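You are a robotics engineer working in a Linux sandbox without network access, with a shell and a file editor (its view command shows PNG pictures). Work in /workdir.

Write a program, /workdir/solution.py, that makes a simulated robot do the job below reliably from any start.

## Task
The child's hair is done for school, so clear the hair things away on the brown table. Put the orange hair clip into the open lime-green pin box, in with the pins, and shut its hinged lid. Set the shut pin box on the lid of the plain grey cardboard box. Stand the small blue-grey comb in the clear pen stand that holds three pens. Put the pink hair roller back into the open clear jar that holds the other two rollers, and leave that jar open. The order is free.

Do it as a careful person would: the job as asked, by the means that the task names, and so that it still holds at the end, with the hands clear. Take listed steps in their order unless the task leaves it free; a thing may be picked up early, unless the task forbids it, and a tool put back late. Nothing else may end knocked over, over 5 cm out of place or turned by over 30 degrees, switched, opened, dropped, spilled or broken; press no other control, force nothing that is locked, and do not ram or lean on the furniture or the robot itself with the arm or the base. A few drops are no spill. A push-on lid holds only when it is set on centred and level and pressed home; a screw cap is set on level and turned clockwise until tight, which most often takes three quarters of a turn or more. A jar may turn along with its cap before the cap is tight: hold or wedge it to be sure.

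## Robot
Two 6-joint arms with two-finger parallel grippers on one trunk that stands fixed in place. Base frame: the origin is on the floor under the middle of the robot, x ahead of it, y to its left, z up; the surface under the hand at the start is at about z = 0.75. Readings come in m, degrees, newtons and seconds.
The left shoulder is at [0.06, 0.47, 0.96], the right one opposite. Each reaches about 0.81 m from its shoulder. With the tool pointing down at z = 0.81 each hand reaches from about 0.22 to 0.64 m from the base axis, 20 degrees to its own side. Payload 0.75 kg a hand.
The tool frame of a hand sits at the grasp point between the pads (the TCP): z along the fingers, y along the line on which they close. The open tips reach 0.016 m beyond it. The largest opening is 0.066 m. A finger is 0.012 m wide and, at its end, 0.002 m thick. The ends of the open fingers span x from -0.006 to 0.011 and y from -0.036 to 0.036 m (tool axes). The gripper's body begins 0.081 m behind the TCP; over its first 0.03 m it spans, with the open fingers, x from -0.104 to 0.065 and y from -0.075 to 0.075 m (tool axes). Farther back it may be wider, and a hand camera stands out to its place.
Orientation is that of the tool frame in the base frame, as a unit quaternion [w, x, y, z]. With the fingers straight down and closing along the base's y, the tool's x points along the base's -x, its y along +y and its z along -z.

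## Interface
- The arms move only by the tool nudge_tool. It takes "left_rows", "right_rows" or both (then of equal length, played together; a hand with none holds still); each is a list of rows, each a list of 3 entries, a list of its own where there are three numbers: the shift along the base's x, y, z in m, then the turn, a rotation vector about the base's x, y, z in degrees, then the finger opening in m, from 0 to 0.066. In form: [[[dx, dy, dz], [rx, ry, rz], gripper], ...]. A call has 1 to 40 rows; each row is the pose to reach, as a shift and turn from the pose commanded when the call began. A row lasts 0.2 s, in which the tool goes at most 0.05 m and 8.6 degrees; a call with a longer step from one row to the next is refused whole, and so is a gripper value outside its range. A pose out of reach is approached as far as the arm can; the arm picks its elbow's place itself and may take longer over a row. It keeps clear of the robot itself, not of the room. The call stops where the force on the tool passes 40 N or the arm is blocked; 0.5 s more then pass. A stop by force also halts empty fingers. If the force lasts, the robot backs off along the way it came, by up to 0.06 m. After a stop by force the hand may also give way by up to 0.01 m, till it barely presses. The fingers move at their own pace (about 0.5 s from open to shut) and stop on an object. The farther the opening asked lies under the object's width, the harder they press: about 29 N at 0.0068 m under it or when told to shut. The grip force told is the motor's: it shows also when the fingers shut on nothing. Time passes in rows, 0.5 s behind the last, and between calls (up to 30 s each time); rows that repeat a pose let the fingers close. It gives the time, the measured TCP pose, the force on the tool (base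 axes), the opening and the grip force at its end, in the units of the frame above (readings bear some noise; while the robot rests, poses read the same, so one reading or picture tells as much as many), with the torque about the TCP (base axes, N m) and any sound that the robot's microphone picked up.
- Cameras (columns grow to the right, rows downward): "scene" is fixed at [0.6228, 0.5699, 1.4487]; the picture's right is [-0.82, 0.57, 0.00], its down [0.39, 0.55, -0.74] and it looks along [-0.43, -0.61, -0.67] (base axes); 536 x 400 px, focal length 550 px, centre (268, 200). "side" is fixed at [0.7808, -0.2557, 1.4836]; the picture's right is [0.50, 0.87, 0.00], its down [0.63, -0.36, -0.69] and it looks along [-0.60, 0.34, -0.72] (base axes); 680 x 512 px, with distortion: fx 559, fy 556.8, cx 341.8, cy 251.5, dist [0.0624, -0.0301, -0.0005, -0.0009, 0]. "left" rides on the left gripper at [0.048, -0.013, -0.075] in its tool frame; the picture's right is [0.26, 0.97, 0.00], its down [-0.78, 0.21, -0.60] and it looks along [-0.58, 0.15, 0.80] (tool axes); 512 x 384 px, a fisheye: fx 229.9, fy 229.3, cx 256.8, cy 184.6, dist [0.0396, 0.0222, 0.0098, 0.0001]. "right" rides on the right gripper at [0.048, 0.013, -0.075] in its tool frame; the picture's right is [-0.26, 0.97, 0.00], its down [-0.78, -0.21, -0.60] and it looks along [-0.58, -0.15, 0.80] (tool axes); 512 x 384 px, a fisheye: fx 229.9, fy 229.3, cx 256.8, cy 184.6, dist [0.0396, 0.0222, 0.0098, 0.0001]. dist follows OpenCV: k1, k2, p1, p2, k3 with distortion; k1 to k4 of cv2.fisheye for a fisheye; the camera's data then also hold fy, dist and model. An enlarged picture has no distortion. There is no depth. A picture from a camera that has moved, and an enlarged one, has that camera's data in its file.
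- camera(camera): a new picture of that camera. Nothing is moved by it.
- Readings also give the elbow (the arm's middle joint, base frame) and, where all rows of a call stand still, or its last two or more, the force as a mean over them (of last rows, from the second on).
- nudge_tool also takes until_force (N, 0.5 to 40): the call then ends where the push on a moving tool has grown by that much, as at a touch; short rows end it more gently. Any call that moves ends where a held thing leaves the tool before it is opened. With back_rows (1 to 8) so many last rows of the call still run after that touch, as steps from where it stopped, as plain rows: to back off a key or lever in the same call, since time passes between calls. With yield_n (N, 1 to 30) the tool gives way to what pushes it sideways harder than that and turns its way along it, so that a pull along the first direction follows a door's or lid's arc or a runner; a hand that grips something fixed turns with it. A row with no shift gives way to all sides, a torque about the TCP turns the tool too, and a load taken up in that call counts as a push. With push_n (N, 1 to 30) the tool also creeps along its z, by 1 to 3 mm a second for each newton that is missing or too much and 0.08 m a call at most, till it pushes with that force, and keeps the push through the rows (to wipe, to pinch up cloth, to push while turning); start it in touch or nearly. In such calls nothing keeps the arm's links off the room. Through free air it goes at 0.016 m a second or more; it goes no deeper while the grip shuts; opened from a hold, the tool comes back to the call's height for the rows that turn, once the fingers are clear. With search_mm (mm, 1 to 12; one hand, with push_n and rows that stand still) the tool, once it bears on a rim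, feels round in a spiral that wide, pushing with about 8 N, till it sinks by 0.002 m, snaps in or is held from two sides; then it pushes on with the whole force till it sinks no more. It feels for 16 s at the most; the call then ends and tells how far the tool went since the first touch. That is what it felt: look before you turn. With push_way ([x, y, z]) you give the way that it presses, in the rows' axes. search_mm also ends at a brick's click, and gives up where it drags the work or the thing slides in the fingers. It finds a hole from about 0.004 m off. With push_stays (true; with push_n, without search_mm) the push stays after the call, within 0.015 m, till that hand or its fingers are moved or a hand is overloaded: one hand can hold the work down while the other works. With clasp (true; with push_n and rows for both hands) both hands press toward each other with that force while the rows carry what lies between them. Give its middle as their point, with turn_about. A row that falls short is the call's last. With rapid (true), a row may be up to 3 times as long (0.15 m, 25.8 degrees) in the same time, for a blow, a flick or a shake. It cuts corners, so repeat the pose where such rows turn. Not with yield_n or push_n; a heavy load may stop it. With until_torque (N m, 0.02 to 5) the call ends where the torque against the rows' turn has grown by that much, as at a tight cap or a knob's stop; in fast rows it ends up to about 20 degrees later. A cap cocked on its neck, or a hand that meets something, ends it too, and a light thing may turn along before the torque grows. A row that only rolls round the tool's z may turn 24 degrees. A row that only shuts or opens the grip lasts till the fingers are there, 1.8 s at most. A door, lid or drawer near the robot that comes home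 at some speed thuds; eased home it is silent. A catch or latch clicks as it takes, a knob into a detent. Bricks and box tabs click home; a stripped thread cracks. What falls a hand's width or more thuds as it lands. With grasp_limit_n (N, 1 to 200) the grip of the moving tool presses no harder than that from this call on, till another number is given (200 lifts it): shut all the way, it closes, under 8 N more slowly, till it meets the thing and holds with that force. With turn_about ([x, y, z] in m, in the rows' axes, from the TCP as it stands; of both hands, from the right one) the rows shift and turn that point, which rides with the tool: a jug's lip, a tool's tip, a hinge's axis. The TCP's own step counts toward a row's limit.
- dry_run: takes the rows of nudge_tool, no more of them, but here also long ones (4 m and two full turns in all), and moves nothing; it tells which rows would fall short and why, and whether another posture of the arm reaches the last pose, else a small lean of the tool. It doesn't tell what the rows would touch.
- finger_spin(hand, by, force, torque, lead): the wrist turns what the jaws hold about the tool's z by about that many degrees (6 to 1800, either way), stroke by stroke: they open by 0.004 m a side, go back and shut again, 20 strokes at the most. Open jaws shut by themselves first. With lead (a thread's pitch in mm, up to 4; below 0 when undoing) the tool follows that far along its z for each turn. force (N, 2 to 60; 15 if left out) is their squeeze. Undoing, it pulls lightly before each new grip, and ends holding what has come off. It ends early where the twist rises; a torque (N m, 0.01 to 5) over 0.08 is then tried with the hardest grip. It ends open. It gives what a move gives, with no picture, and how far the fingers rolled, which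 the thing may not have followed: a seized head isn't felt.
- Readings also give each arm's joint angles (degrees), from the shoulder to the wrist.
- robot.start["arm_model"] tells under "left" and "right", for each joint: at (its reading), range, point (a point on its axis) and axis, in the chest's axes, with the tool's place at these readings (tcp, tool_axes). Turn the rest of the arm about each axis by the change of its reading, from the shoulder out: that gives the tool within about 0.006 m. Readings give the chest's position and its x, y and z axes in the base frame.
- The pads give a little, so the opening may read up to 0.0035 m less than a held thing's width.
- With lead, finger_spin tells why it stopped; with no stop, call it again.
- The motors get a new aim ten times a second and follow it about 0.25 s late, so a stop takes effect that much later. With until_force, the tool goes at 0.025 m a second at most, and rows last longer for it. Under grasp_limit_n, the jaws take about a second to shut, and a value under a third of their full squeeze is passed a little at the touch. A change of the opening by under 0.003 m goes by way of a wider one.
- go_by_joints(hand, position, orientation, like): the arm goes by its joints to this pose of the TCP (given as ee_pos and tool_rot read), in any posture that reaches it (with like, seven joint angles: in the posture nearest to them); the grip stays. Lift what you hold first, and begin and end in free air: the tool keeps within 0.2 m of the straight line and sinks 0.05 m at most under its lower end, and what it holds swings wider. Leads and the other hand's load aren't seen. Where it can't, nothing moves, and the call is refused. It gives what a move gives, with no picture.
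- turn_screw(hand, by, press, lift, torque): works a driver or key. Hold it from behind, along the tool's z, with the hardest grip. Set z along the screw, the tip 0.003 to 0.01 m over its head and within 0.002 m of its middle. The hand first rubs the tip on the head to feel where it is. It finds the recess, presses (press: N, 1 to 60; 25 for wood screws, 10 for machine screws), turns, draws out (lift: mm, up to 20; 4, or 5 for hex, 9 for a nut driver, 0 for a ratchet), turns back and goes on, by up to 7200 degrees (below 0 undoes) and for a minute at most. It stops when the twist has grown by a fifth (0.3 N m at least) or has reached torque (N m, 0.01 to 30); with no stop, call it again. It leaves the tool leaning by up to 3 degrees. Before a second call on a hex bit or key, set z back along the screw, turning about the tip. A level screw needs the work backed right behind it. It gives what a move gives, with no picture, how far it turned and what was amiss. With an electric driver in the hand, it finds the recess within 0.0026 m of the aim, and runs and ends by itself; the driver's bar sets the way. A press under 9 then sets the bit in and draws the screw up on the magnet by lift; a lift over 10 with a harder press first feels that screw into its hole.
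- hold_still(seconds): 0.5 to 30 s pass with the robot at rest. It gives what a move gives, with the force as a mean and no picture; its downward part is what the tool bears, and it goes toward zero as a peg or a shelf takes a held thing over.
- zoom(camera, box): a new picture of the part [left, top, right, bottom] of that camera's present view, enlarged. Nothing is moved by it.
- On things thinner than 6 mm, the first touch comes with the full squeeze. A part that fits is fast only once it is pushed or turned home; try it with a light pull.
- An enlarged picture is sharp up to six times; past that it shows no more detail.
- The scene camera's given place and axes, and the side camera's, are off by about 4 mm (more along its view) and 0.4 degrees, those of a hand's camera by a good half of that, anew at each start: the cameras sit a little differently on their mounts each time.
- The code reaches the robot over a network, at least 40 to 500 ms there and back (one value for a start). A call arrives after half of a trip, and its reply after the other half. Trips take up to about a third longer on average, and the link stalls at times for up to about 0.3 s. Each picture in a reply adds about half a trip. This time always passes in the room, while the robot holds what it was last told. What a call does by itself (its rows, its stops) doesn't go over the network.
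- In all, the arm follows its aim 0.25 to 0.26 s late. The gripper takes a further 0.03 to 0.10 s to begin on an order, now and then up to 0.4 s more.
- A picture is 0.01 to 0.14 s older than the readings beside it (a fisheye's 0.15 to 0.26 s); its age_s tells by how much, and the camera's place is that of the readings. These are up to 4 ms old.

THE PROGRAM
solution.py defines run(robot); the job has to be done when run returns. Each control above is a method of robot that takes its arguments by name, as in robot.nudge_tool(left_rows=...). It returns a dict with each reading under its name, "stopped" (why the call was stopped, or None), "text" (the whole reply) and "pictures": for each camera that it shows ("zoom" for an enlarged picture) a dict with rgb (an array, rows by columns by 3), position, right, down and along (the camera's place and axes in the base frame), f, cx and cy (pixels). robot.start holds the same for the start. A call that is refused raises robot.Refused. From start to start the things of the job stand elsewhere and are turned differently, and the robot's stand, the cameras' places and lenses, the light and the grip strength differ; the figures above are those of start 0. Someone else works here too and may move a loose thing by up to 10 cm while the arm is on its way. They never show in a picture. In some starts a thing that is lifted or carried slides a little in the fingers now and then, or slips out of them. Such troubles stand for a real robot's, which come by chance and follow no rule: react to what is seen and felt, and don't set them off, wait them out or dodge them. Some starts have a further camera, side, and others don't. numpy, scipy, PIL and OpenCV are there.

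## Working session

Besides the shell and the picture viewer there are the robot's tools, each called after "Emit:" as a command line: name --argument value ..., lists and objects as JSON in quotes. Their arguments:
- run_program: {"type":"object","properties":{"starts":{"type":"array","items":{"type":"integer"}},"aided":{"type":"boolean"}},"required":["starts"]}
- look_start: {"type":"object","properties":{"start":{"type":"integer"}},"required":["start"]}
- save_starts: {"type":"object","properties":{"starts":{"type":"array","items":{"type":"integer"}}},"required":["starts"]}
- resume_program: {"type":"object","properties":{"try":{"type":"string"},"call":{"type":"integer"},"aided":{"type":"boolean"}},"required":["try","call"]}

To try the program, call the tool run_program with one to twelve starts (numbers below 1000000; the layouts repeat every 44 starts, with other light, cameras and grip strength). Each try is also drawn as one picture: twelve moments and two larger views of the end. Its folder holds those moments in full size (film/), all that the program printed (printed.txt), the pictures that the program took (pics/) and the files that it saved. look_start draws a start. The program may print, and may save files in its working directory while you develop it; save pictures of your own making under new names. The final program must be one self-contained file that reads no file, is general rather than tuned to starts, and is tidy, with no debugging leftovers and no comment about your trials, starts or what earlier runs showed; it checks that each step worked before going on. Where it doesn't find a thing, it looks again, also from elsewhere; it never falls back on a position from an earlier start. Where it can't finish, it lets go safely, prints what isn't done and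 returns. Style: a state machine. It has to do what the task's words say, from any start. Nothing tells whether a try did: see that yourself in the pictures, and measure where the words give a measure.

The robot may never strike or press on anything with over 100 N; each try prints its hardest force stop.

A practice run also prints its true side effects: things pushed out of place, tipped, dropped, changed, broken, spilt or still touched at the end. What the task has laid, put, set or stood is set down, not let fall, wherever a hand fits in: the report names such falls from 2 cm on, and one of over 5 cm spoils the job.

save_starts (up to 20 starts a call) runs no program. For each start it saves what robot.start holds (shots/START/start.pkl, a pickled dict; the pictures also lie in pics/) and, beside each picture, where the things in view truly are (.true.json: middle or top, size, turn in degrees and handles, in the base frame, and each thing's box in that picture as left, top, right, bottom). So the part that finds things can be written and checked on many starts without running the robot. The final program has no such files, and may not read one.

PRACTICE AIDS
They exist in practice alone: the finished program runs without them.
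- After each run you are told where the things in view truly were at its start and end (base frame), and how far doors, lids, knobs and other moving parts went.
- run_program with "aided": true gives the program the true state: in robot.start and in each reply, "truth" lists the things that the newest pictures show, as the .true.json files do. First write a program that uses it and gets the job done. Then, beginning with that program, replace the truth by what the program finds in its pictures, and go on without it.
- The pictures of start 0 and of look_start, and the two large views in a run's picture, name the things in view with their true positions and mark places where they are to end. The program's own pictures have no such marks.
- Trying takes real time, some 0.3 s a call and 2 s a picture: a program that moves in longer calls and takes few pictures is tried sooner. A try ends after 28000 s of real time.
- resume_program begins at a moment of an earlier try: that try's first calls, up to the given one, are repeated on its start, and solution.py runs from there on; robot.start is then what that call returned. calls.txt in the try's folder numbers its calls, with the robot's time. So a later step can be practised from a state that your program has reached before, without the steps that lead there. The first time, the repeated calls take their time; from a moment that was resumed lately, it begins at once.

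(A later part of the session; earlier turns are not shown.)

View /workdir/v/m2014b.png

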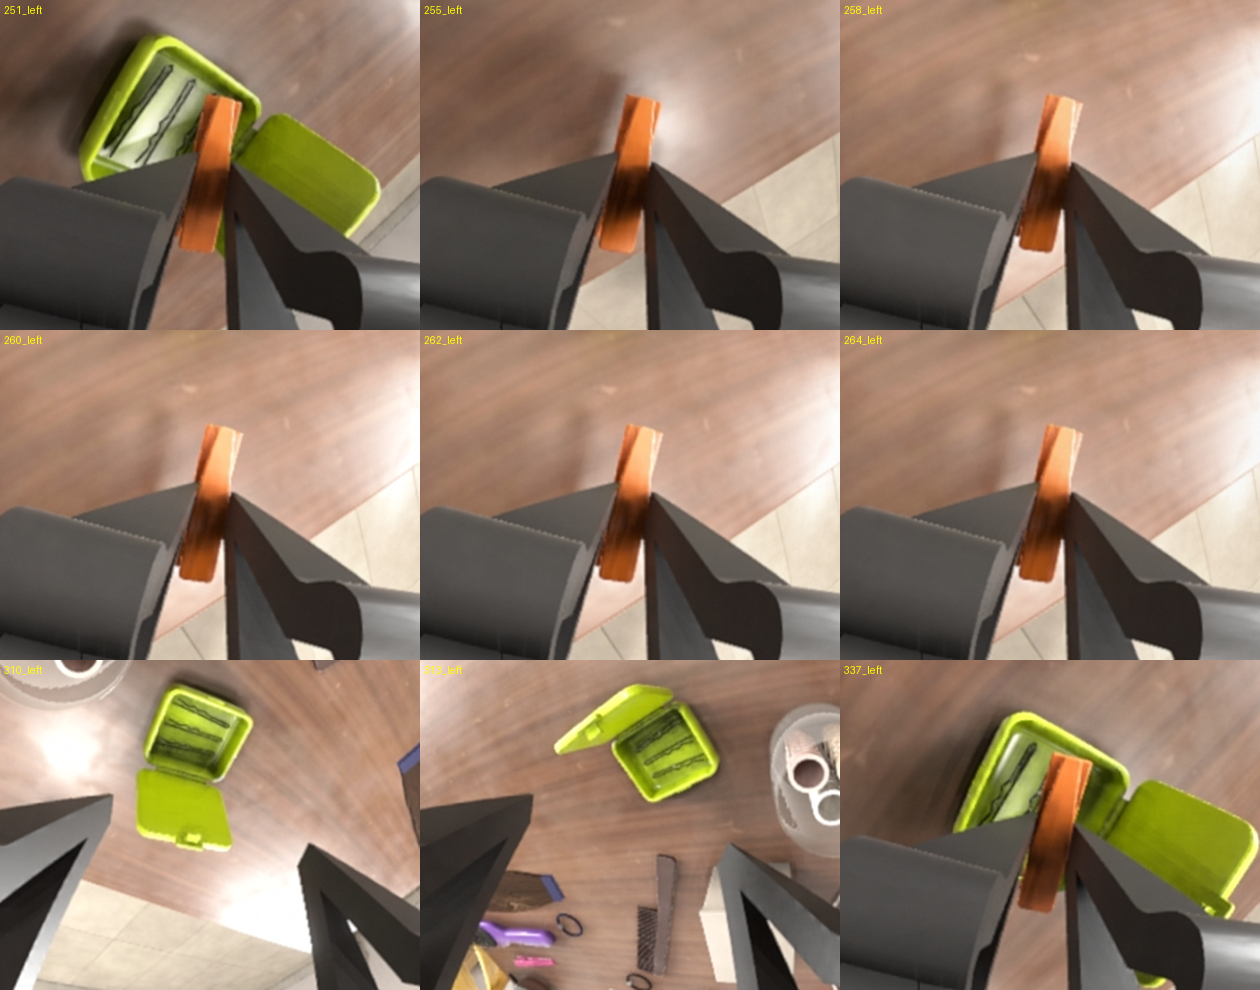

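Emit:
run_program --starts '[2024,2025,2026,2027,2028,2029,2030,2031,2032,2033]'

```text
start 2024: the program ran to its end; ended at 376 s after 194 calls; force stops 0; side effects: none; picture: runs/081_start2024/film.png
truly, at the start (base frame, m): orange hair clip middle [0.334, -0.096, 0.751], turned -64.0 degrees; pin box middle [0.397, -0.107, 0.76], turned 137.0 degrees; pin box lid middle [0.37, -0.136, 0.799], turned to 101.1 degrees (shut 0.0, open 115.0); gift box lid middle [0.54, 0.04, 0.811], turned -90.0 degrees; fine comb middle [0.251, 0.2, 0.751], turned -90.0 degrees; pen stand middle [0.42, 0.23, 0.788], turned -90.0 degrees; hair roller middle [0.213, -0.072, 0.78], turned 87.0 degrees; roller jar middle [0.4, 0.1, 0.794], turned -90.0 degrees; orange hair clip jaw middle [0.335, -0.098, 0.758], turned to -0.0 degrees (shut 0.0, open 26.0); hair pin middle [0.388, -0.117, 0.755], turned 142.0 degrees; hair pin middle [0.397, -0.107, 0.755], turned 137.0 degrees; hair pin middle [0.407, -0.096, 0.755], turned 133.0 degrees; hair roller middle [0.392, 0.114, 0.784], turned -145.0 degrees; pen middle [0.413, 0.203, 0.811], turned -91.0 degrees; hair roller middle [0.415, 0.1, 0.784], turned -145.0 degrees; pen middle [0.413, 0.236, 0.812], turned -87.0 degrees
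truly, at the end (base frame, m): orange hair clip middle [0.544, 0.038, 0.82], turned -43.0 degrees; pin box middle [0.544, 0.039, 0.823], turned -180.0 degrees; pin box lid middle [0.544, 0.039, 0.837], turned to -0.0 degrees (shut 0.0, open 115.0); gift box lid middle [0.54, 0.04, 0.811], turned -90.0 degrees; fine comb middle [0.404, 0.224, 0.801], turned -93.0 degrees; pen stand middle [0.42, 0.23, 0.788], turned -90.0 degrees; hair roller middle [0.392, 0.09, 0.784], turned 131.0 degrees; roller jar middle [0.4, 0.1, 0.794], turned -90.0 degrees; pen middle [0.414, 0.235, 0.813], turned -82.0 degrees; pen middle [0.43, 0.242, 0.808], turned -89.0 degrees; folded notice middle [0.523, 0.444, 0.765], its own corners [[0.44, 0.408, 0.75], [0.46, 0.392, 0.807], [0.561, 0.516, 0.807], [0.541, 0.533, 0.75]], 53% lying open; pen middle [0.413, 0.203, 0.811], turned -93.0 degrees; hair piece middle [0.51, -0.325, 0.753], its own corners [[0.491, -0.185, 0.753], [0.471, -0.425, 0.753], [0.543, -0.465, 0.753], [0.529, -0.185, 0.753]], 100% lying open; hairbrush middle [0.598, -0.358, 0.77], turned -90.0 degrees; charging plug middle [0.524, 0.245, 0.753], turned 141.0 degrees; phone middle [0.596, 0.353, 0.754], turned 141.0 degrees
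truly, parts that move: pin box lid turns from 0 (shut) to 115 (open) degrees: 101.1 at the start, 0 to 101.1 on the way, -0 at the end; orange hair clip jaw turns from 0 (shut) to 26 (open) degrees: -0 at the start, -0 to -0 on the way, -0 at the end; section clip jaw turns from 0 (shut) to 26 (open) degrees: -0 at the start, -0 to -0 on the way, -0 at the end

start 2025: the program ran to its end; ended at 554 s after 276 calls; force stops 0; side effects: none; picture: runs/081_start2025/film.png
truly, at the start (base frame, m): orange hair clip middle [0.506, -0.211, 0.751], turned 165.0 degrees; pin box middle [0.636, -0.175, 0.76], turned 109.0 degrees; pin box lid middle [0.599, -0.187, 0.799], turned to 101.1 degrees (shut 0.0, open 115.0); gift box lid middle [0.601, 0.092, 0.811], turned -45.0 degrees; fine comb middle [0.284, 0.001, 0.751], turned -45.0 degrees; pen stand middle [0.382, 0.141, 0.788], turned -45.0 degrees; hair roller middle [0.556, -0.128, 0.78], turned 38.0 degrees; roller jar middle [0.46, 0.035, 0.794], turned -45.0 degrees; pen middle [0.373, 0.141, 0.812], turned -42.0 degrees; pen middle [0.396, 0.118, 0.811], turned -46.0 degrees; pen middle [0.381, 0.157, 0.808], turned -44.0 degrees; hair roller middle [0.445, 0.04, 0.784], turned -100.0 degrees; orange hair clip jaw middle [0.503, -0.211, 0.758], turned to -0.0 degrees (shut 0.0, open 26.0); hair roller middle [0.471, 0.046, 0.784], turned -100.0 degrees; charging plug middle [0.445, 0.225, 0.753], turned -174.0 degrees; hair pin middle [0.623, -0.179, 0.755], turned 114.0 degrees
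truly, at the end (base frame, m): orange hair clip middle [0.607, 0.088, 0.82], turned -154.0 degrees; pin box middle [0.605, 0.09, 0.823], turned -180.0 degrees; pin box lid middle [0.605, 0.09, 0.837], turned to -0.0 degrees (shut 0.0, open 115.0); gift box lid middle [0.601, 0.092, 0.811], turned -45.0 degrees; fine comb middle [0.375, 0.127, 0.801], turned -44.0 degrees; pen stand middle [0.382, 0.141, 0.788], turned -45.0 degrees; hair roller middle [0.466, 0.023, 0.784], turned -7.0 degrees; roller jar middle [0.46, 0.036, 0.794], turned -44.0 degrees; folded notice middle [0.304, 0.366, 0.765], its own corners [[0.27, 0.282, 0.75], [0.295, 0.284, 0.807], [0.279, 0.443, 0.807], [0.253, 0.441, 0.75]], 53% lying open; phone middle [0.419, 0.352, 0.754], turned -174.0 degrees; pen middle [0.381, 0.157, 0.808], turned -44.0 degrees; charging plug middle [0.445, 0.225, 0.753], turned -174.0 degrees; pen middle [0.373, 0.141, 0.813], turned -41.0 degrees; pen middle [0.396, 0.118, 0.812], turned -47.0 degrees; right wardrobe door middle [-0.001, 0.811, 1.019], turned to 0.0 degrees (shut 0.0, open 88.0)
truly, parts that move: pin box lid turns from 0 (shut) to 115 (open) degrees: 101.1 at the start, 0 to 108.1 on the way, -0 at the end; orange hair clip jaw turns from 0 (shut) to 26 (open) degrees: -0 at the start, -0 to -0 on the way, -0 at the end; right wardrobe door turns from 0 (shut) to 88 (open) degrees: 0 at the start, 0 to 0 on the way, 0 at the end; card wallet flap turns from 0 (shut) to 170 (open) degrees: -0 at the start, -0 to -0 on the way, -0 at the end

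start 2026: the program ran to its end; ended at 361 s after 194 calls; force stops 0; side effects: none; picture: runs/081_start2026/film.png
truly, at the start (base frame, m): orange hair clip middle [0.469, -0.21, 0.751], turned 107.0 degrees; pin box middle [0.447, -0.046, 0.76], turned 98.0 degrees; pin box lid middle [0.407, -0.051, 0.799], turned to 101.1 degrees (shut 0.0, open 115.0); gift box lid middle [0.59, 0.09, 0.811], turned -90.0 degrees; fine comb middle [0.301, 0.25, 0.751], turned -90.0 degrees; pen stand middle [0.47, 0.28, 0.788], turned -90.0 degrees; hair roller middle [0.37, -0.007, 0.78], turned 98.0 degrees; roller jar middle [0.45, 0.15, 0.794], turned -90.0 degrees; hair roller middle [0.442, 0.164, 0.784], turned -145.0 degrees; pen middle [0.463, 0.253, 0.811], turned -91.0 degrees; hair roller middle [0.465, 0.15, 0.784], turned -145.0 degrees; pen middle [0.463, 0.286, 0.812], turned -87.0 degrees; pen middle [0.48, 0.292, 0.808], turned -89.0 degrees; hair pin middle [0.433, -0.047, 0.755], turned 103.0 degrees; hair pin middle [0.447, -0.046, 0.755], turned 98.0 degrees; hair pin middle [0.461, -0.044, 0.755], turned 93.0 degrees
truly, at the end (base frame, m): orange hair clip middle [0.591, 0.088, 0.82], turned 165.0 degrees; pin box middle [0.59, 0.09, 0.823], turned 121.0 degrees; pin box lid middle [0.591, 0.09, 0.837], turned to -0.0 degrees (shut 0.0, open 115.0); gift box lid middle [0.59, 0.09, 0.811], turned -90.0 degrees; fine comb middle [0.454, 0.274, 0.801], turned 90.0 degrees; pen stand middle [0.47, 0.28, 0.788], turned -90.0 degrees; hair roller middle [0.444, 0.139, 0.784], turned 53.0 degrees; roller jar middle [0.45, 0.15, 0.794], turned -89.0 degrees; pen middle [0.464, 0.286, 0.813], turned -86.0 degrees; pen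 middle [0.48, 0.292, 0.808], turned -89.0 degrees; pen middle [0.463, 0.253, 0.811], turned -90.0 degrees; folded notice middle [0.573, 0.494, 0.765], its own corners [[0.49, 0.458, 0.75], [0.51, 0.442, 0.807], [0.611, 0.566, 0.807], [0.591, 0.583, 0.75]], 53% lying open; hair roller middle [0.442, 0.164, 0.784], turned -144.0 degrees; charging plug middle [0.574, 0.295, 0.753], turned 141.0 degrees; hair piece middle [0.56, -0.275, 0.753], its own corners [[0.541, -0.135, 0.753], [0.521, -0.375, 0.753], [0.593, -0.415, 0.753], [0.579, -0.135, 0.753]], 100% lying open; hair roller middle [0.465, 0.15, 0.784], turned -144.0 degrees
truly, parts that move: pin box lid turns from 0 (shut) to 115 (open) degrees: 101.1 at the start, -0 to 101.1 on the way, -0 at the end; orange hair clip jaw turns from 0 (shut) to 26 (open) degrees: -0 at the start, -0 to -0 on the way, -0 at the end; section clip jaw turns from 0 (shut) to 26 (open) degrees: -0 at the start, -0 to -0 on the way, -0 at the end

start 2027: the program ran to its end; ended at 441 s after 232 calls; force stops 0; side effects: none; picture: runs/081_start2027/film.png
truly, at the start (base frame, m): orange hair clip middle [0.509, -0.167, 0.751], turned 116.0 degrees; pin box middle [0.627, -0.067, 0.76], turned -125.0 degrees; pin box lid middle [0.659, -0.09, 0.799], turned to 101.1 degrees (shut 0.0, open 115.0); gift box lid middle [0.601, 0.163, 0.811], turned -45.0 degrees; fine comb middle [0.284, 0.071, 0.751], turned -45.0 degrees; pen stand middle [0.382, 0.212, 0.788], turned -45.0 degrees; hair roller middle [0.423, -0.096, 0.78], turned 45.0 degrees; roller jar middle [0.46, 0.106, 0.794], turned -45.0 degrees; pen middle [0.396, 0.188, 0.811], turned -46.0 degrees; pen middle [0.373, 0.211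, 0.812], turned -42.0 degrees; pen middle [0.381, 0.228, 0.808], turned -44.0 degrees; hair roller middle [0.445, 0.11, 0.784], turned -100.0 degrees; hair roller middle [0.471, 0.117, 0.784], turned -100.0 degrees; orange hair clip jaw middle [0.508, -0.164, 0.758], turned to -0.0 degrees (shut 0.0, open 26.0); charging plug middle [0.445, 0.296, 0.753], turned -174.0 degrees; gift box middle [0.601, 0.163, 0.779], turned -45.0 degrees
truly, at the end (base frame, m): orange hair clip middle [0.604, 0.162, 0.82], turned 179.0 degrees; pin box middle [0.604, 0.162, 0.823], turned -44.0 degrees; pin box lid middle [0.604, 0.162, 0.837], turned to -0.0 degrees (shut 0.0, open 115.0); gift box lid middle [0.601, 0.162, 0.811], turned -45.0 degrees; fine comb middle [0.375, 0.198, 0.801], turned -44.0 degrees; pen stand middle [0.382, 0.212, 0.788], turned -45.0 degrees; hair roller middle [0.464, 0.091, 0.784], turned 30.0 degrees; roller jar middle [0.46, 0.106, 0.794], turned -45.0 degrees; folded notice middle [0.304, 0.436, 0.765], its own corners [[0.27, 0.352, 0.75], [0.295, 0.355, 0.807], [0.279, 0.514, 0.807], [0.253, 0.511, 0.75]], 53% lying open; phone middle [0.419, 0.423, 0.754], turned -174.0 degrees; pen middle [0.381, 0.228, 0.808], turned -44.0 degrees; pen middle [0.373, 0.212, 0.813], turned -42.0 degrees; charging plug middle [0.445, 0.296, 0.753], turned -174.0 degrees; pen middle [0.396, 0.188, 0.811], turned -47.0 degrees; radio tuning knob middle [0.662, 0.443, 0.777], turned to 0.0 degrees (shut 0.0, open 270.0)
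truly, parts that move: pin box lid turns from 0 (shut) to 115 (open) degrees: 101.1 at the start, 0 to 101.5 on the way, -0 at the end; orange hair clip jaw turns from 0 (shut) to 26 (open) degrees: -0 at the start, -0 to -0 on the way, -0 at the end; radio tuning knob turns from 0 (shut) to 270 (open) degrees: 0 at the start, 0 to 0 on the way, 0 at the end

start 2028: the program ran to its end; ended at 535 s after 266 calls; force stops 0; side effects: none; picture: runs/081_start2028/film.png
truly, at the start (base frame, m): orange hair clip middle [0.491, -0.158, 0.751], turned 41.0 degrees; pin box middle [0.582, -0.148, 0.76], turned -153.0 degrees; pin box lid middle [0.6, -0.184, 0.799], turned to 101.1 degrees (shut 0.0, open 115.0); gift box lid middle [0.601, 0.092, 0.811], turned -45.0 degrees; fine comb middle [0.284, 0.001, 0.751], turned -45.0 degrees; pen stand middle [0.382, 0.141, 0.788], turned -45.0 degrees; hair roller middle [0.486, -0.116, 0.78], turned 12.0 degrees; roller jar middle [0.46, 0.035, 0.794], turned -45.0 degrees; pen middle [0.373, 0.141, 0.812], turned -42.0 degrees; pen middle [0.396, 0.118, 0.811], turned -46.0 degrees; pen middle [0.381, 0.157, 0.808], turned -44.0 degrees; hair roller middle [0.445, 0.04, 0.784], turned -100.0 degrees; hair roller middle [0.471, 0.046, 0.784], turned -100.0 degrees; charging plug middle [0.445, 0.225, 0.753], turned -174.0 degrees; gift box middle [0.601, 0.092, 0.779], turned -45.0 degrees; folded notice middle [0.304, 0.366, 0.765], its own corners [[0.27, 0.282, 0.75], [0.295, 0.284, 0.807], [0.279, 0.443, 0.807], [0.253, 0.441, 0.75]], 53% lying open
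truly, at the end (base frame, m): orange hair clip middle [0.602, 0.089, 0.82], turned -47.0 degrees; pin box middle [0.603, 0.089, 0.823], turned 180.0 degrees; pin box lid middle [0.603, 0.09, 0.837], turned to 0.0 degrees (shut 0.0, open 115.0); gift box lid middle [0.602, 0.092, 0.811], turned -45.0 degrees; fine comb middle [0.374, 0.126, 0.801], turned -44.0 degrees; pen stand middle [0.382, 0.141, 0.788], turned -45.0 degrees; hair roller middle [0.463, 0.021, 0.784], turned 27.0 degrees; roller jar middle [0.46, 0.035, 0.794], turned -45.0 degrees; folded notice middle [0.304, 0.366, 0.765], its own corners [[0.27, 0.282, 0.75], [0.295, 0.284, 0.807], [0.279, 0.443, 0.807], [0.253, 0.441, 0.75]], 53% lying open; phone middle [0.419, 0.352, 0.754], turned -174.0 degrees; pen middle [0.381, 0.157, 0.808], turned -45.0 degrees; charging plug middle [0.445, 0.225, 0.753], turned -174.0 degrees; pen middle [0.373, 0.141, 0.813], turned -41.0 degrees; pen middle [0.396, 0.117, 0.812], turned -46.0 degrees; right wardrobe door middle [-0.001, 0.811, 1.019], turned to 0.0 degrees (shut 0.0, open 88.0)
truly, parts that move: pin box lid turns from 0 (shut) to 115 (open) degrees: 101.1 at the start, 0 to 101.1 on the way, 0 at the end; orange hair clip jaw turns from 0 (shut) to 26 (open) degrees: -0 at the start, -0 to 0.1 on the way, -0 at the end; right wardrobe door turns from 0 (shut) to 88 (open) degrees: 0 at the start, 0 to 0 on the way, 0 at the end; card wallet flap turns from 0 (shut) to 170 (open) degrees: -0 at the start, -0 to -0 on the way, -0 at the end

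start 2029: the program ran to its end; ended at 461 s after 243 calls; force stops 0; side effects: none; picture: runs/081_start2029/film.png
truly, at the start (base frame, m): orange hair clip middle [0.265, -0.233, 0.751], turned -91.0 degrees; pin box middle [0.396, -0.111, 0.76], turned 78.0 degrees; pin box lid middle [0.358, -0.102, 0.799], turned to 101.1 degrees (shut 0.0, open 115.0); gift box lid middle [0.59, -0.01, 0.811], turned -90.0 degrees; fine comb middle [0.301, 0.15, 0.751], turned -90.0 degrees; pen stand middle [0.47, 0.18, 0.788], turned -90.0 degrees; hair roller middle [0.319, -0.142, 0.78], turned 129.0 degrees; roller jar middle [0.45, 0.05, 0.794], turned -90.0 degrees; pen middle [0.463, 0.153, 0.811], turned -91.0 degrees; hair roller middle [0.442, 0.063, 0.784], turned -145.0 degrees; pen middle [0.463, 0.186, 0.812], turned -87.0 degrees; hair roller middle [0.466, 0.05, 0.784], turned -145.0 degrees; pen middle [0.48, 0.192, 0.808], turned -89.0 degrees; orange hair clip jaw middle [0.265, -0.236, 0.758], turned to -0.0 degrees (shut 0.0, open 26.0); hair pin middle [0.383, -0.108, 0.755], turned 83.0 degrees; hair pin middle [0.397, -0.111, 0.755], turned 78.0 degrees
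truly, at the end (base frame, m): orange hair clip middle [0.592, -0.007, 0.82], turned -155.0 degrees; pin box middle [0.591, -0.007, 0.823], turned 73.0 degrees; pin box lid middle [0.591, -0.007, 0.837], turned to -0.0 degrees (shut 0.0, open 115.0); gift box lid middle [0.59, -0.01, 0.811], turned -90.0 degrees; fine comb middle [0.454, 0.173, 0.802], turned 90.0 degrees; pen stand middle [0.47, 0.18, 0.788], turned -90.0 degrees; hair roller middle [0.447, 0.036, 0.784], turned 115.0 degrees; roller jar middle [0.453, 0.048, 0.794], turned -88.0 degrees; folded notice middle [0.574, 0.393, 0.765], its own corners [[0.49, 0.358, 0.75], [0.51, 0.342, 0.807], [0.611, 0.466, 0.807], [0.591, 0.483, 0.75]], 53% lying open; pen middle [0.464, 0.186, 0.813], turned -85.0 degrees; hair piece middle [0.56, -0.375, 0.753], its own corners [[0.541, -0.235, 0.753], [0.521, -0.475, 0.753], [0.593, -0.515, 0.753], [0.579, -0.235, 0.753]], 100% lying open; pen middle [0.48, 0.192, 0.808], turned -89.0 degrees; pen middle [0.464, 0.153, 0.812], turned -91.0 degrees
truly, parts that move: pin box lid turns from 0 (shut) to 115 (open) degrees: 101.1 at the start, -0 to 101.1 on the way, -0 at the end; orange hair clip jaw turns from 0 (shut) to 26 (open) degrees: -0 at the start, -0 to -0 on the way, -0 at the end

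start 2030: the program ran to its end; ended at 590 s after 267 calls; force stops 0; side effects: none; picture: runs/081_start2030/film.png
truly, at the start (base frame, m): orange hair clip middle [0.559, -0.081, 0.751], turned -16.0 degrees; pin box middle [0.522, 0.042, 0.76], turned -135.0 degrees; pin box lid middle [0.55, 0.014, 0.799], turned to 101.1 degrees (shut 0.0, open 115.0); gift box lid middle [0.601, 0.163, 0.811], turned -45.0 degrees; fine comb middle [0.284, 0.071, 0.751], turned -45.0 degrees; pen stand middle [0.382, 0.212, 0.788], turned -45.0 degrees; hair roller middle [0.51, -0.091, 0.78], turned 42.0 degrees; roller jar middle [0.46, 0.106, 0.794], turned -45.0 degrees; pen middle [0.373, 0.211, 0.812], turned -42.0 degrees; pen middle [0.396, 0.188, 0.811], turned -46.0 degrees; pen middle [0.381, 0.228, 0.808], turned -44.0 degrees; hair roller middle [0.445, 0.11, 0.784], turned -100.0 degrees; hair roller middle [0.471, 0.117, 0.784], turned -100.0 degrees; charging plug middle [0.445, 0.296, 0.753], turned -174.0 degrees; hair pin middle [0.512, 0.052, 0.755], turned -140.0 degrees; hair pin middle [0.522, 0.043, 0.755], turned -135.0 degrees
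truly, at the end (base frame, m): orange hair clip middle [0.602, 0.166, 0.82], turned 15.0 degrees; pin box middle [0.604, 0.161, 0.823], turned -150.0 degrees; pin box lid middle [0.603, 0.161, 0.837], turned to -0.0 degrees (shut 0.0, open 115.0); gift box lid middle [0.601, 0.163, 0.811], turned -45.0 degrees; fine comb middle [0.375, 0.197, 0.801], turned -45.0 degrees; pen stand middle [0.382, 0.212, 0.788], turned -45.0 degrees; hair roller middle [0.462, 0.093, 0.784], turned 73.0 degrees; roller jar middle [0.459, 0.106, 0.794], turned -45.0 degrees; folded notice middle [0.304, 0.436, 0.765], its own corners [[0.27, 0.352, 0.75], [0.295, 0.355, 0.807], [0.279, 0.514, 0.807], [0.253, 0.511, 0.75]], 53% lying open; phone middle [0.419, 0.423, 0.754], turned -174.0 degrees; pen middle [0.381, 0.227, 0.808], turned -45.0 degrees; pen middle [0.373, 0.212, 0.813], turned -41.0 degrees; charging plug middle [0.445, 0.296, 0.753], turned -174.0 degrees; pen middle [0.396, 0.188, 0.812], turned -47.0 degrees; radio tuning knob middle [0.662, 0.443, 0.777], turned to 0.0 degrees (shut 0.0, open 270.0)
truly, parts that move: pin box lid turns from 0 (shut) to 115 (open) degrees: 101.1 at the start, 0 to 101.1 on the way, -0 at the end; orange hair clip jaw turns from 0 (shut) to 26 (open) degrees: -0 at the start, -0 to -0 on the way, -0 at the end; radio tuning knob turns from 0 (shut) to 270 (open) degrees: 0 at the start, 0 to 0 on the way, 0 at the end

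start 2031: the program ran to its end; ended at 491 s after 264 calls; force stops 0; side effects: none; picture: runs/081_start2031/film.png
truly, at the start (base frame, m): orange hair clip middle [0.646, -0.206, 0.751], turned -143.0 degrees; pin box middle [0.505, -0.002, 0.76], turned -138.0 degrees; pin box lid middle [0.532, -0.031, 0.799], turned to 101.1 degrees (shut 0.0, open 115.0); gift box lid middle [0.566, 0.127, 0.811], turned -45.0 degrees; fine comb middle [0.248, 0.036, 0.751], turned -45.0 degrees; pen stand middle [0.346, 0.177, 0.788], turned -45.0 degrees; hair roller middle [0.491, -0.08, 0.78], turned 93.0 degrees; roller jar middle [0.424, 0.071, 0.794], turned -45.0 degrees; pen middle [0.36, 0.153, 0.811], turned -46.0 degrees; pen middle [0.337, 0.176, 0.812], turned -42.0 degrees; pen middle [0.345, 0.192, 0.808], turned -44.0 degrees; hair roller middle [0.409, 0.075, 0.784], turned -100.0 degrees; hair roller middle [0.435, 0.081, 0.784], turned -100.0 degrees; charging plug middle [0.409, 0.261, 0.753], turned -174.0 degrees; hair pin middle [0.496, 0.009, 0.755], turned -143.0 degrees; gift box middle [0.566, 0.127, 0.779], turned -45.0 degrees
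truly, at the end (base frame, m): orange hair clip middle [0.564, 0.123, 0.82], turned 172.0 degrees; pin box middle [0.569, 0.125, 0.823], turned -148.0 degrees; pin box lid middle [0.569, 0.126, 0.837], turned to -0.0 degrees (shut 0.0, open 115.0); gift box lid middle [0.566, 0.127, 0.811], turned -45.0 degrees; fine comb middle [0.341, 0.158, 0.801], turned -45.0 degrees; pen stand middle [0.345, 0.176, 0.788], turned -45.0 degrees; hair roller middle [0.428, 0.059, 0.784], turned 108.0 degrees; roller jar middle [0.424, 0.071, 0.794], turned -45.0 degrees; folded notice middle [0.269, 0.401, 0.765], its own corners [[0.234, 0.317, 0.75], [0.26, 0.32, 0.807], [0.244, 0.479, 0.807], [0.218, 0.476, 0.75]], 53% lying open; phone middle [0.384, 0.388, 0.754], turned -174.0 degrees; pen middle [0.344, 0.191, 0.808], turned -44.0 degrees; charging plug middle [0.409, 0.261, 0.753], turned -174.0 degrees; pen middle [0.337, 0.175, 0.813], turned -40.0 degrees; pen middle [0.36, 0.151, 0.812], turned -40.0 degrees; radio tuning knob middle [0.627, 0.407, 0.777], turned to 0.0 degrees (shut 0.0, open 270.0); trinket box lid middle [0.692, 0.5, 0.904], turned to -0.0 degrees (shut 0.0, open 105.0)
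truly, parts that move: pin box lid turns from 0 (shut) to 115 (open) degrees: 101.1 at the start, -0 to 101.1 on the way, -0 at the end; radio tuning knob turns from 0 (shut) to 270 (open) degrees: 0 at the start, 0 to 0 on the way, 0 at the end; trinket box lid turns from 0 (shut) to 105 (open) degrees: -0 at the start, -0 to -0 on the way, -0 at the end; orange hair clip jaw turns from 0 (shut) to 26 (open) degrees: -0 at the start, -0 to -0 on the way, -0 at the end; card wallet flap turns from 0 (shut) to 170 (open) degrees: -0 at the start, -0 to -0 on the way, -0 at the end

start 2032: the program ran to its end; ended at 379 s after 193 calls; force stops 0; side effects: none; picture: runs/081_start2032/film.png
truly, at the start (base frame, m): orange hair clip middle [0.428, -0.14, 0.751], turned -93.0 degrees; pin box middle [0.359, -0.17, 0.76], turned -131.0 degrees; pin box lid middle [0.389, -0.196, 0.799], turned to 101.1 degrees (shut 0.0, open 115.0); gift box lid middle [0.54, -0.06, 0.811], turned -90.0 degrees; fine comb middle [0.251, 0.1, 0.751], turned -90.0 degrees; pen stand middle [0.42, 0.13, 0.788], turned -90.0 degrees; hair roller middle [0.282, -0.084, 0.78], turned -162.0 degrees; roller jar middle [0.4, 0.0, 0.794], turned -90.0 degrees; pen middle [0.413, 0.103, 0.811], turned -91.0 degrees; pen middle [0.413, 0.136, 0.812], turned -87.0 degrees; pen middle [0.43, 0.142, 0.808], turned -89.0 degrees; hair roller middle [0.392, 0.014, 0.784], turned -145.0 degrees; hair roller middle [0.415, 0.0, 0.784], turned -145.0 degrees; hair pin middle [0.369, -0.179, 0.755], turned -126.0 degrees; hair pin middle [0.359, -0.17, 0.755], turned -131.0 degrees; hair pin middle [0.348, -0.161, 0.755], turned -136.0 degrees
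truly, at the end (base frame, m): orange hair clip middle [0.541, -0.061, 0.82], turned 134.0 degrees; pin box middle [0.541, -0.061, 0.823], turned 90.0 degrees; pin box lid middle [0.542, -0.061, 0.837], turned to -0.0 degrees (shut 0.0, open 115.0); gift box lid middle [0.54, -0.06, 0.811], turned -90.0 degrees; fine comb middle [0.405, 0.123, 0.801], turned -88.0 degrees; pen stand middle [0.42, 0.13, 0.788], turned -90.0 degrees; hair roller middle [0.394, -0.011, 0.784], turned -177.0 degrees; roller jar middle [0.4, 0.0, 0.794], turned -89.0 degrees; hair piece middle [0.51, -0.425, 0.753], its own corners [[0.491, -0.285, 0.753], [0.471, -0.525, 0.753], [0.543, -0.565, 0.753], [0.529, -0.285, 0.753]], 100% lying open; folded notice middle [0.523, 0.344, 0.765], its own corners [[0.44, 0.308, 0.75], [0.46, 0.292, 0.807], [0.561, 0.416, 0.807], [0.541, 0.433, 0.75]], 53% lying open; hairbrush middle [0.598, -0.458, 0.77], turned -90.0 degrees; pen middle [0.414, 0.136, 0.813], turned -86.0 degrees; hair band crimp middle [0.575, -0.319, 0.753], turned -90.0 degrees; pen middle [0.43, 0.142, 0.808], turned -89.0 degrees; hair band middle [0.575, -0.302, 0.752]; pen middle [0.413, 0.103, 0.811], turned -92.0 degrees
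truly, parts that move: pin box lid turns from 0 (shut) to 115 (open) degrees: 101.1 at the start, 0 to 101.1 on the way, -0 at the end; orange hair clip jaw turns from 0 (shut) to 26 (open) degrees: -0 at the start, -0 to -0 on the way, -0 at the end

start 2033: the program ran to its end; ended at 510 s after 273 calls; force stops 0; side effects: none; picture: runs/081_start2033/film.png
truly, at the start (base frame, m): orange hair clip middle [0.273, -0.139, 0.751], turned -35.0 degrees; pin box middle [0.436, 0.007, 0.76], turned 51.0 degrees; pin box lid middle [0.405, 0.032, 0.799], turned to 101.1 degrees (shut 0.0, open 115.0); gift box lid middle [0.59, 0.09, 0.811], turned -90.0 degrees; fine comb middle [0.301, 0.25, 0.751], turned -90.0 degrees; pen stand middle [0.47, 0.28, 0.788], turned -90.0 degrees; hair roller middle [0.35, -0.018, 0.78], turned -166.0 degrees; roller jar middle [0.45, 0.15, 0.794], turned -90.0 degrees; pen middle [0.463, 0.253, 0.811], turned -91.0 degrees; orange hair clip jaw middle [0.275, -0.141, 0.758], turned to -0.0 degrees (shut 0.0, open 26.0); pen middle [0.463, 0.286, 0.812], turned -87.0 degrees; pen middle [0.48, 0.292, 0.808], turned -89.0 degrees; hair roller middle [0.442, 0.164, 0.784], turned -145.0 degrees; hair roller middle [0.465, 0.15, 0.784], turned -145.0 degrees; hair pin middle [0.437, 0.007, 0.755], turned 51.0 degrees; hair pin middle [0.426, 0.016, 0.755], turned 56.0 degrees
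truly, at the end (base frame, m): orange hair clip middle [0.594, 0.087, 0.82], turned -137.0 degrees; pin box middle [0.592, 0.087, 0.823], turned -1.0 degrees; pin box lid middle [0.592, 0.086, 0.837], turned to -0.0 degrees (shut 0.0, open 115.0); gift box lid middle [0.59, 0.09, 0.811], turned -90.0 degrees; fine comb middle [0.45, 0.269, 0.801], turned 89.0 degrees; pen stand middle [0.466, 0.28, 0.788], turned -90.0 degrees; hair roller middle [0.443, 0.139, 0.784], turned -150.0 degrees; roller jar middle [0.449, 0.152, 0.794], turned -90.0 degrees; pen middle [0.46, 0.286, 0.813], turned -85.0 degrees; pen middle [0.477, 0.292, 0.808], turned -90.0 degrees; pen middle [0.459, 0.254, 0.812], turned -91.0 degrees; folded notice middle [0.573, 0.494, 0.765], its own corners [[0.49, 0.458, 0.75], [0.51, 0.442, 0.807], [0.611, 0.566, 0.807], [0.591, 0.583, 0.75]], 53% lying open; hair roller middle [0.442, 0.164, 0.784], turned -144.0 degrees; hair piece middle [0.56, -0.275, 0.753], its own corners [[0.541, -0.135, 0.753], [0.521, -0.375, 0.753], [0.593, -0.415, 0.753], [0.579, -0.135, 0.753]], 100% lying open; charging plug middle [0.574, 0.295, 0.753], turned 141.0 degrees; hair roller middle [0.465, 0.15, 0.784], turned -144.0 degrees
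truly, parts that move: pin box lid turns from 0 (shut) to 115 (open) degrees: 101.1 at the start, -0 to 101.1 on the way, -0 at the end; orange hair clip jaw turns from 0 (shut) to 26 (open) degrees: -0 at the start, -0 to -0 on the way, -0 at the end; section clip jaw turns from 0 (shut) to 26 (open) degrees: -0 at the start, -0 to -0 on the way, -0 at the end
Trouble: the left arm stopped: stopped in row 6 (left hand): the held thing left the tool; the commanded pose is now the measured one
```

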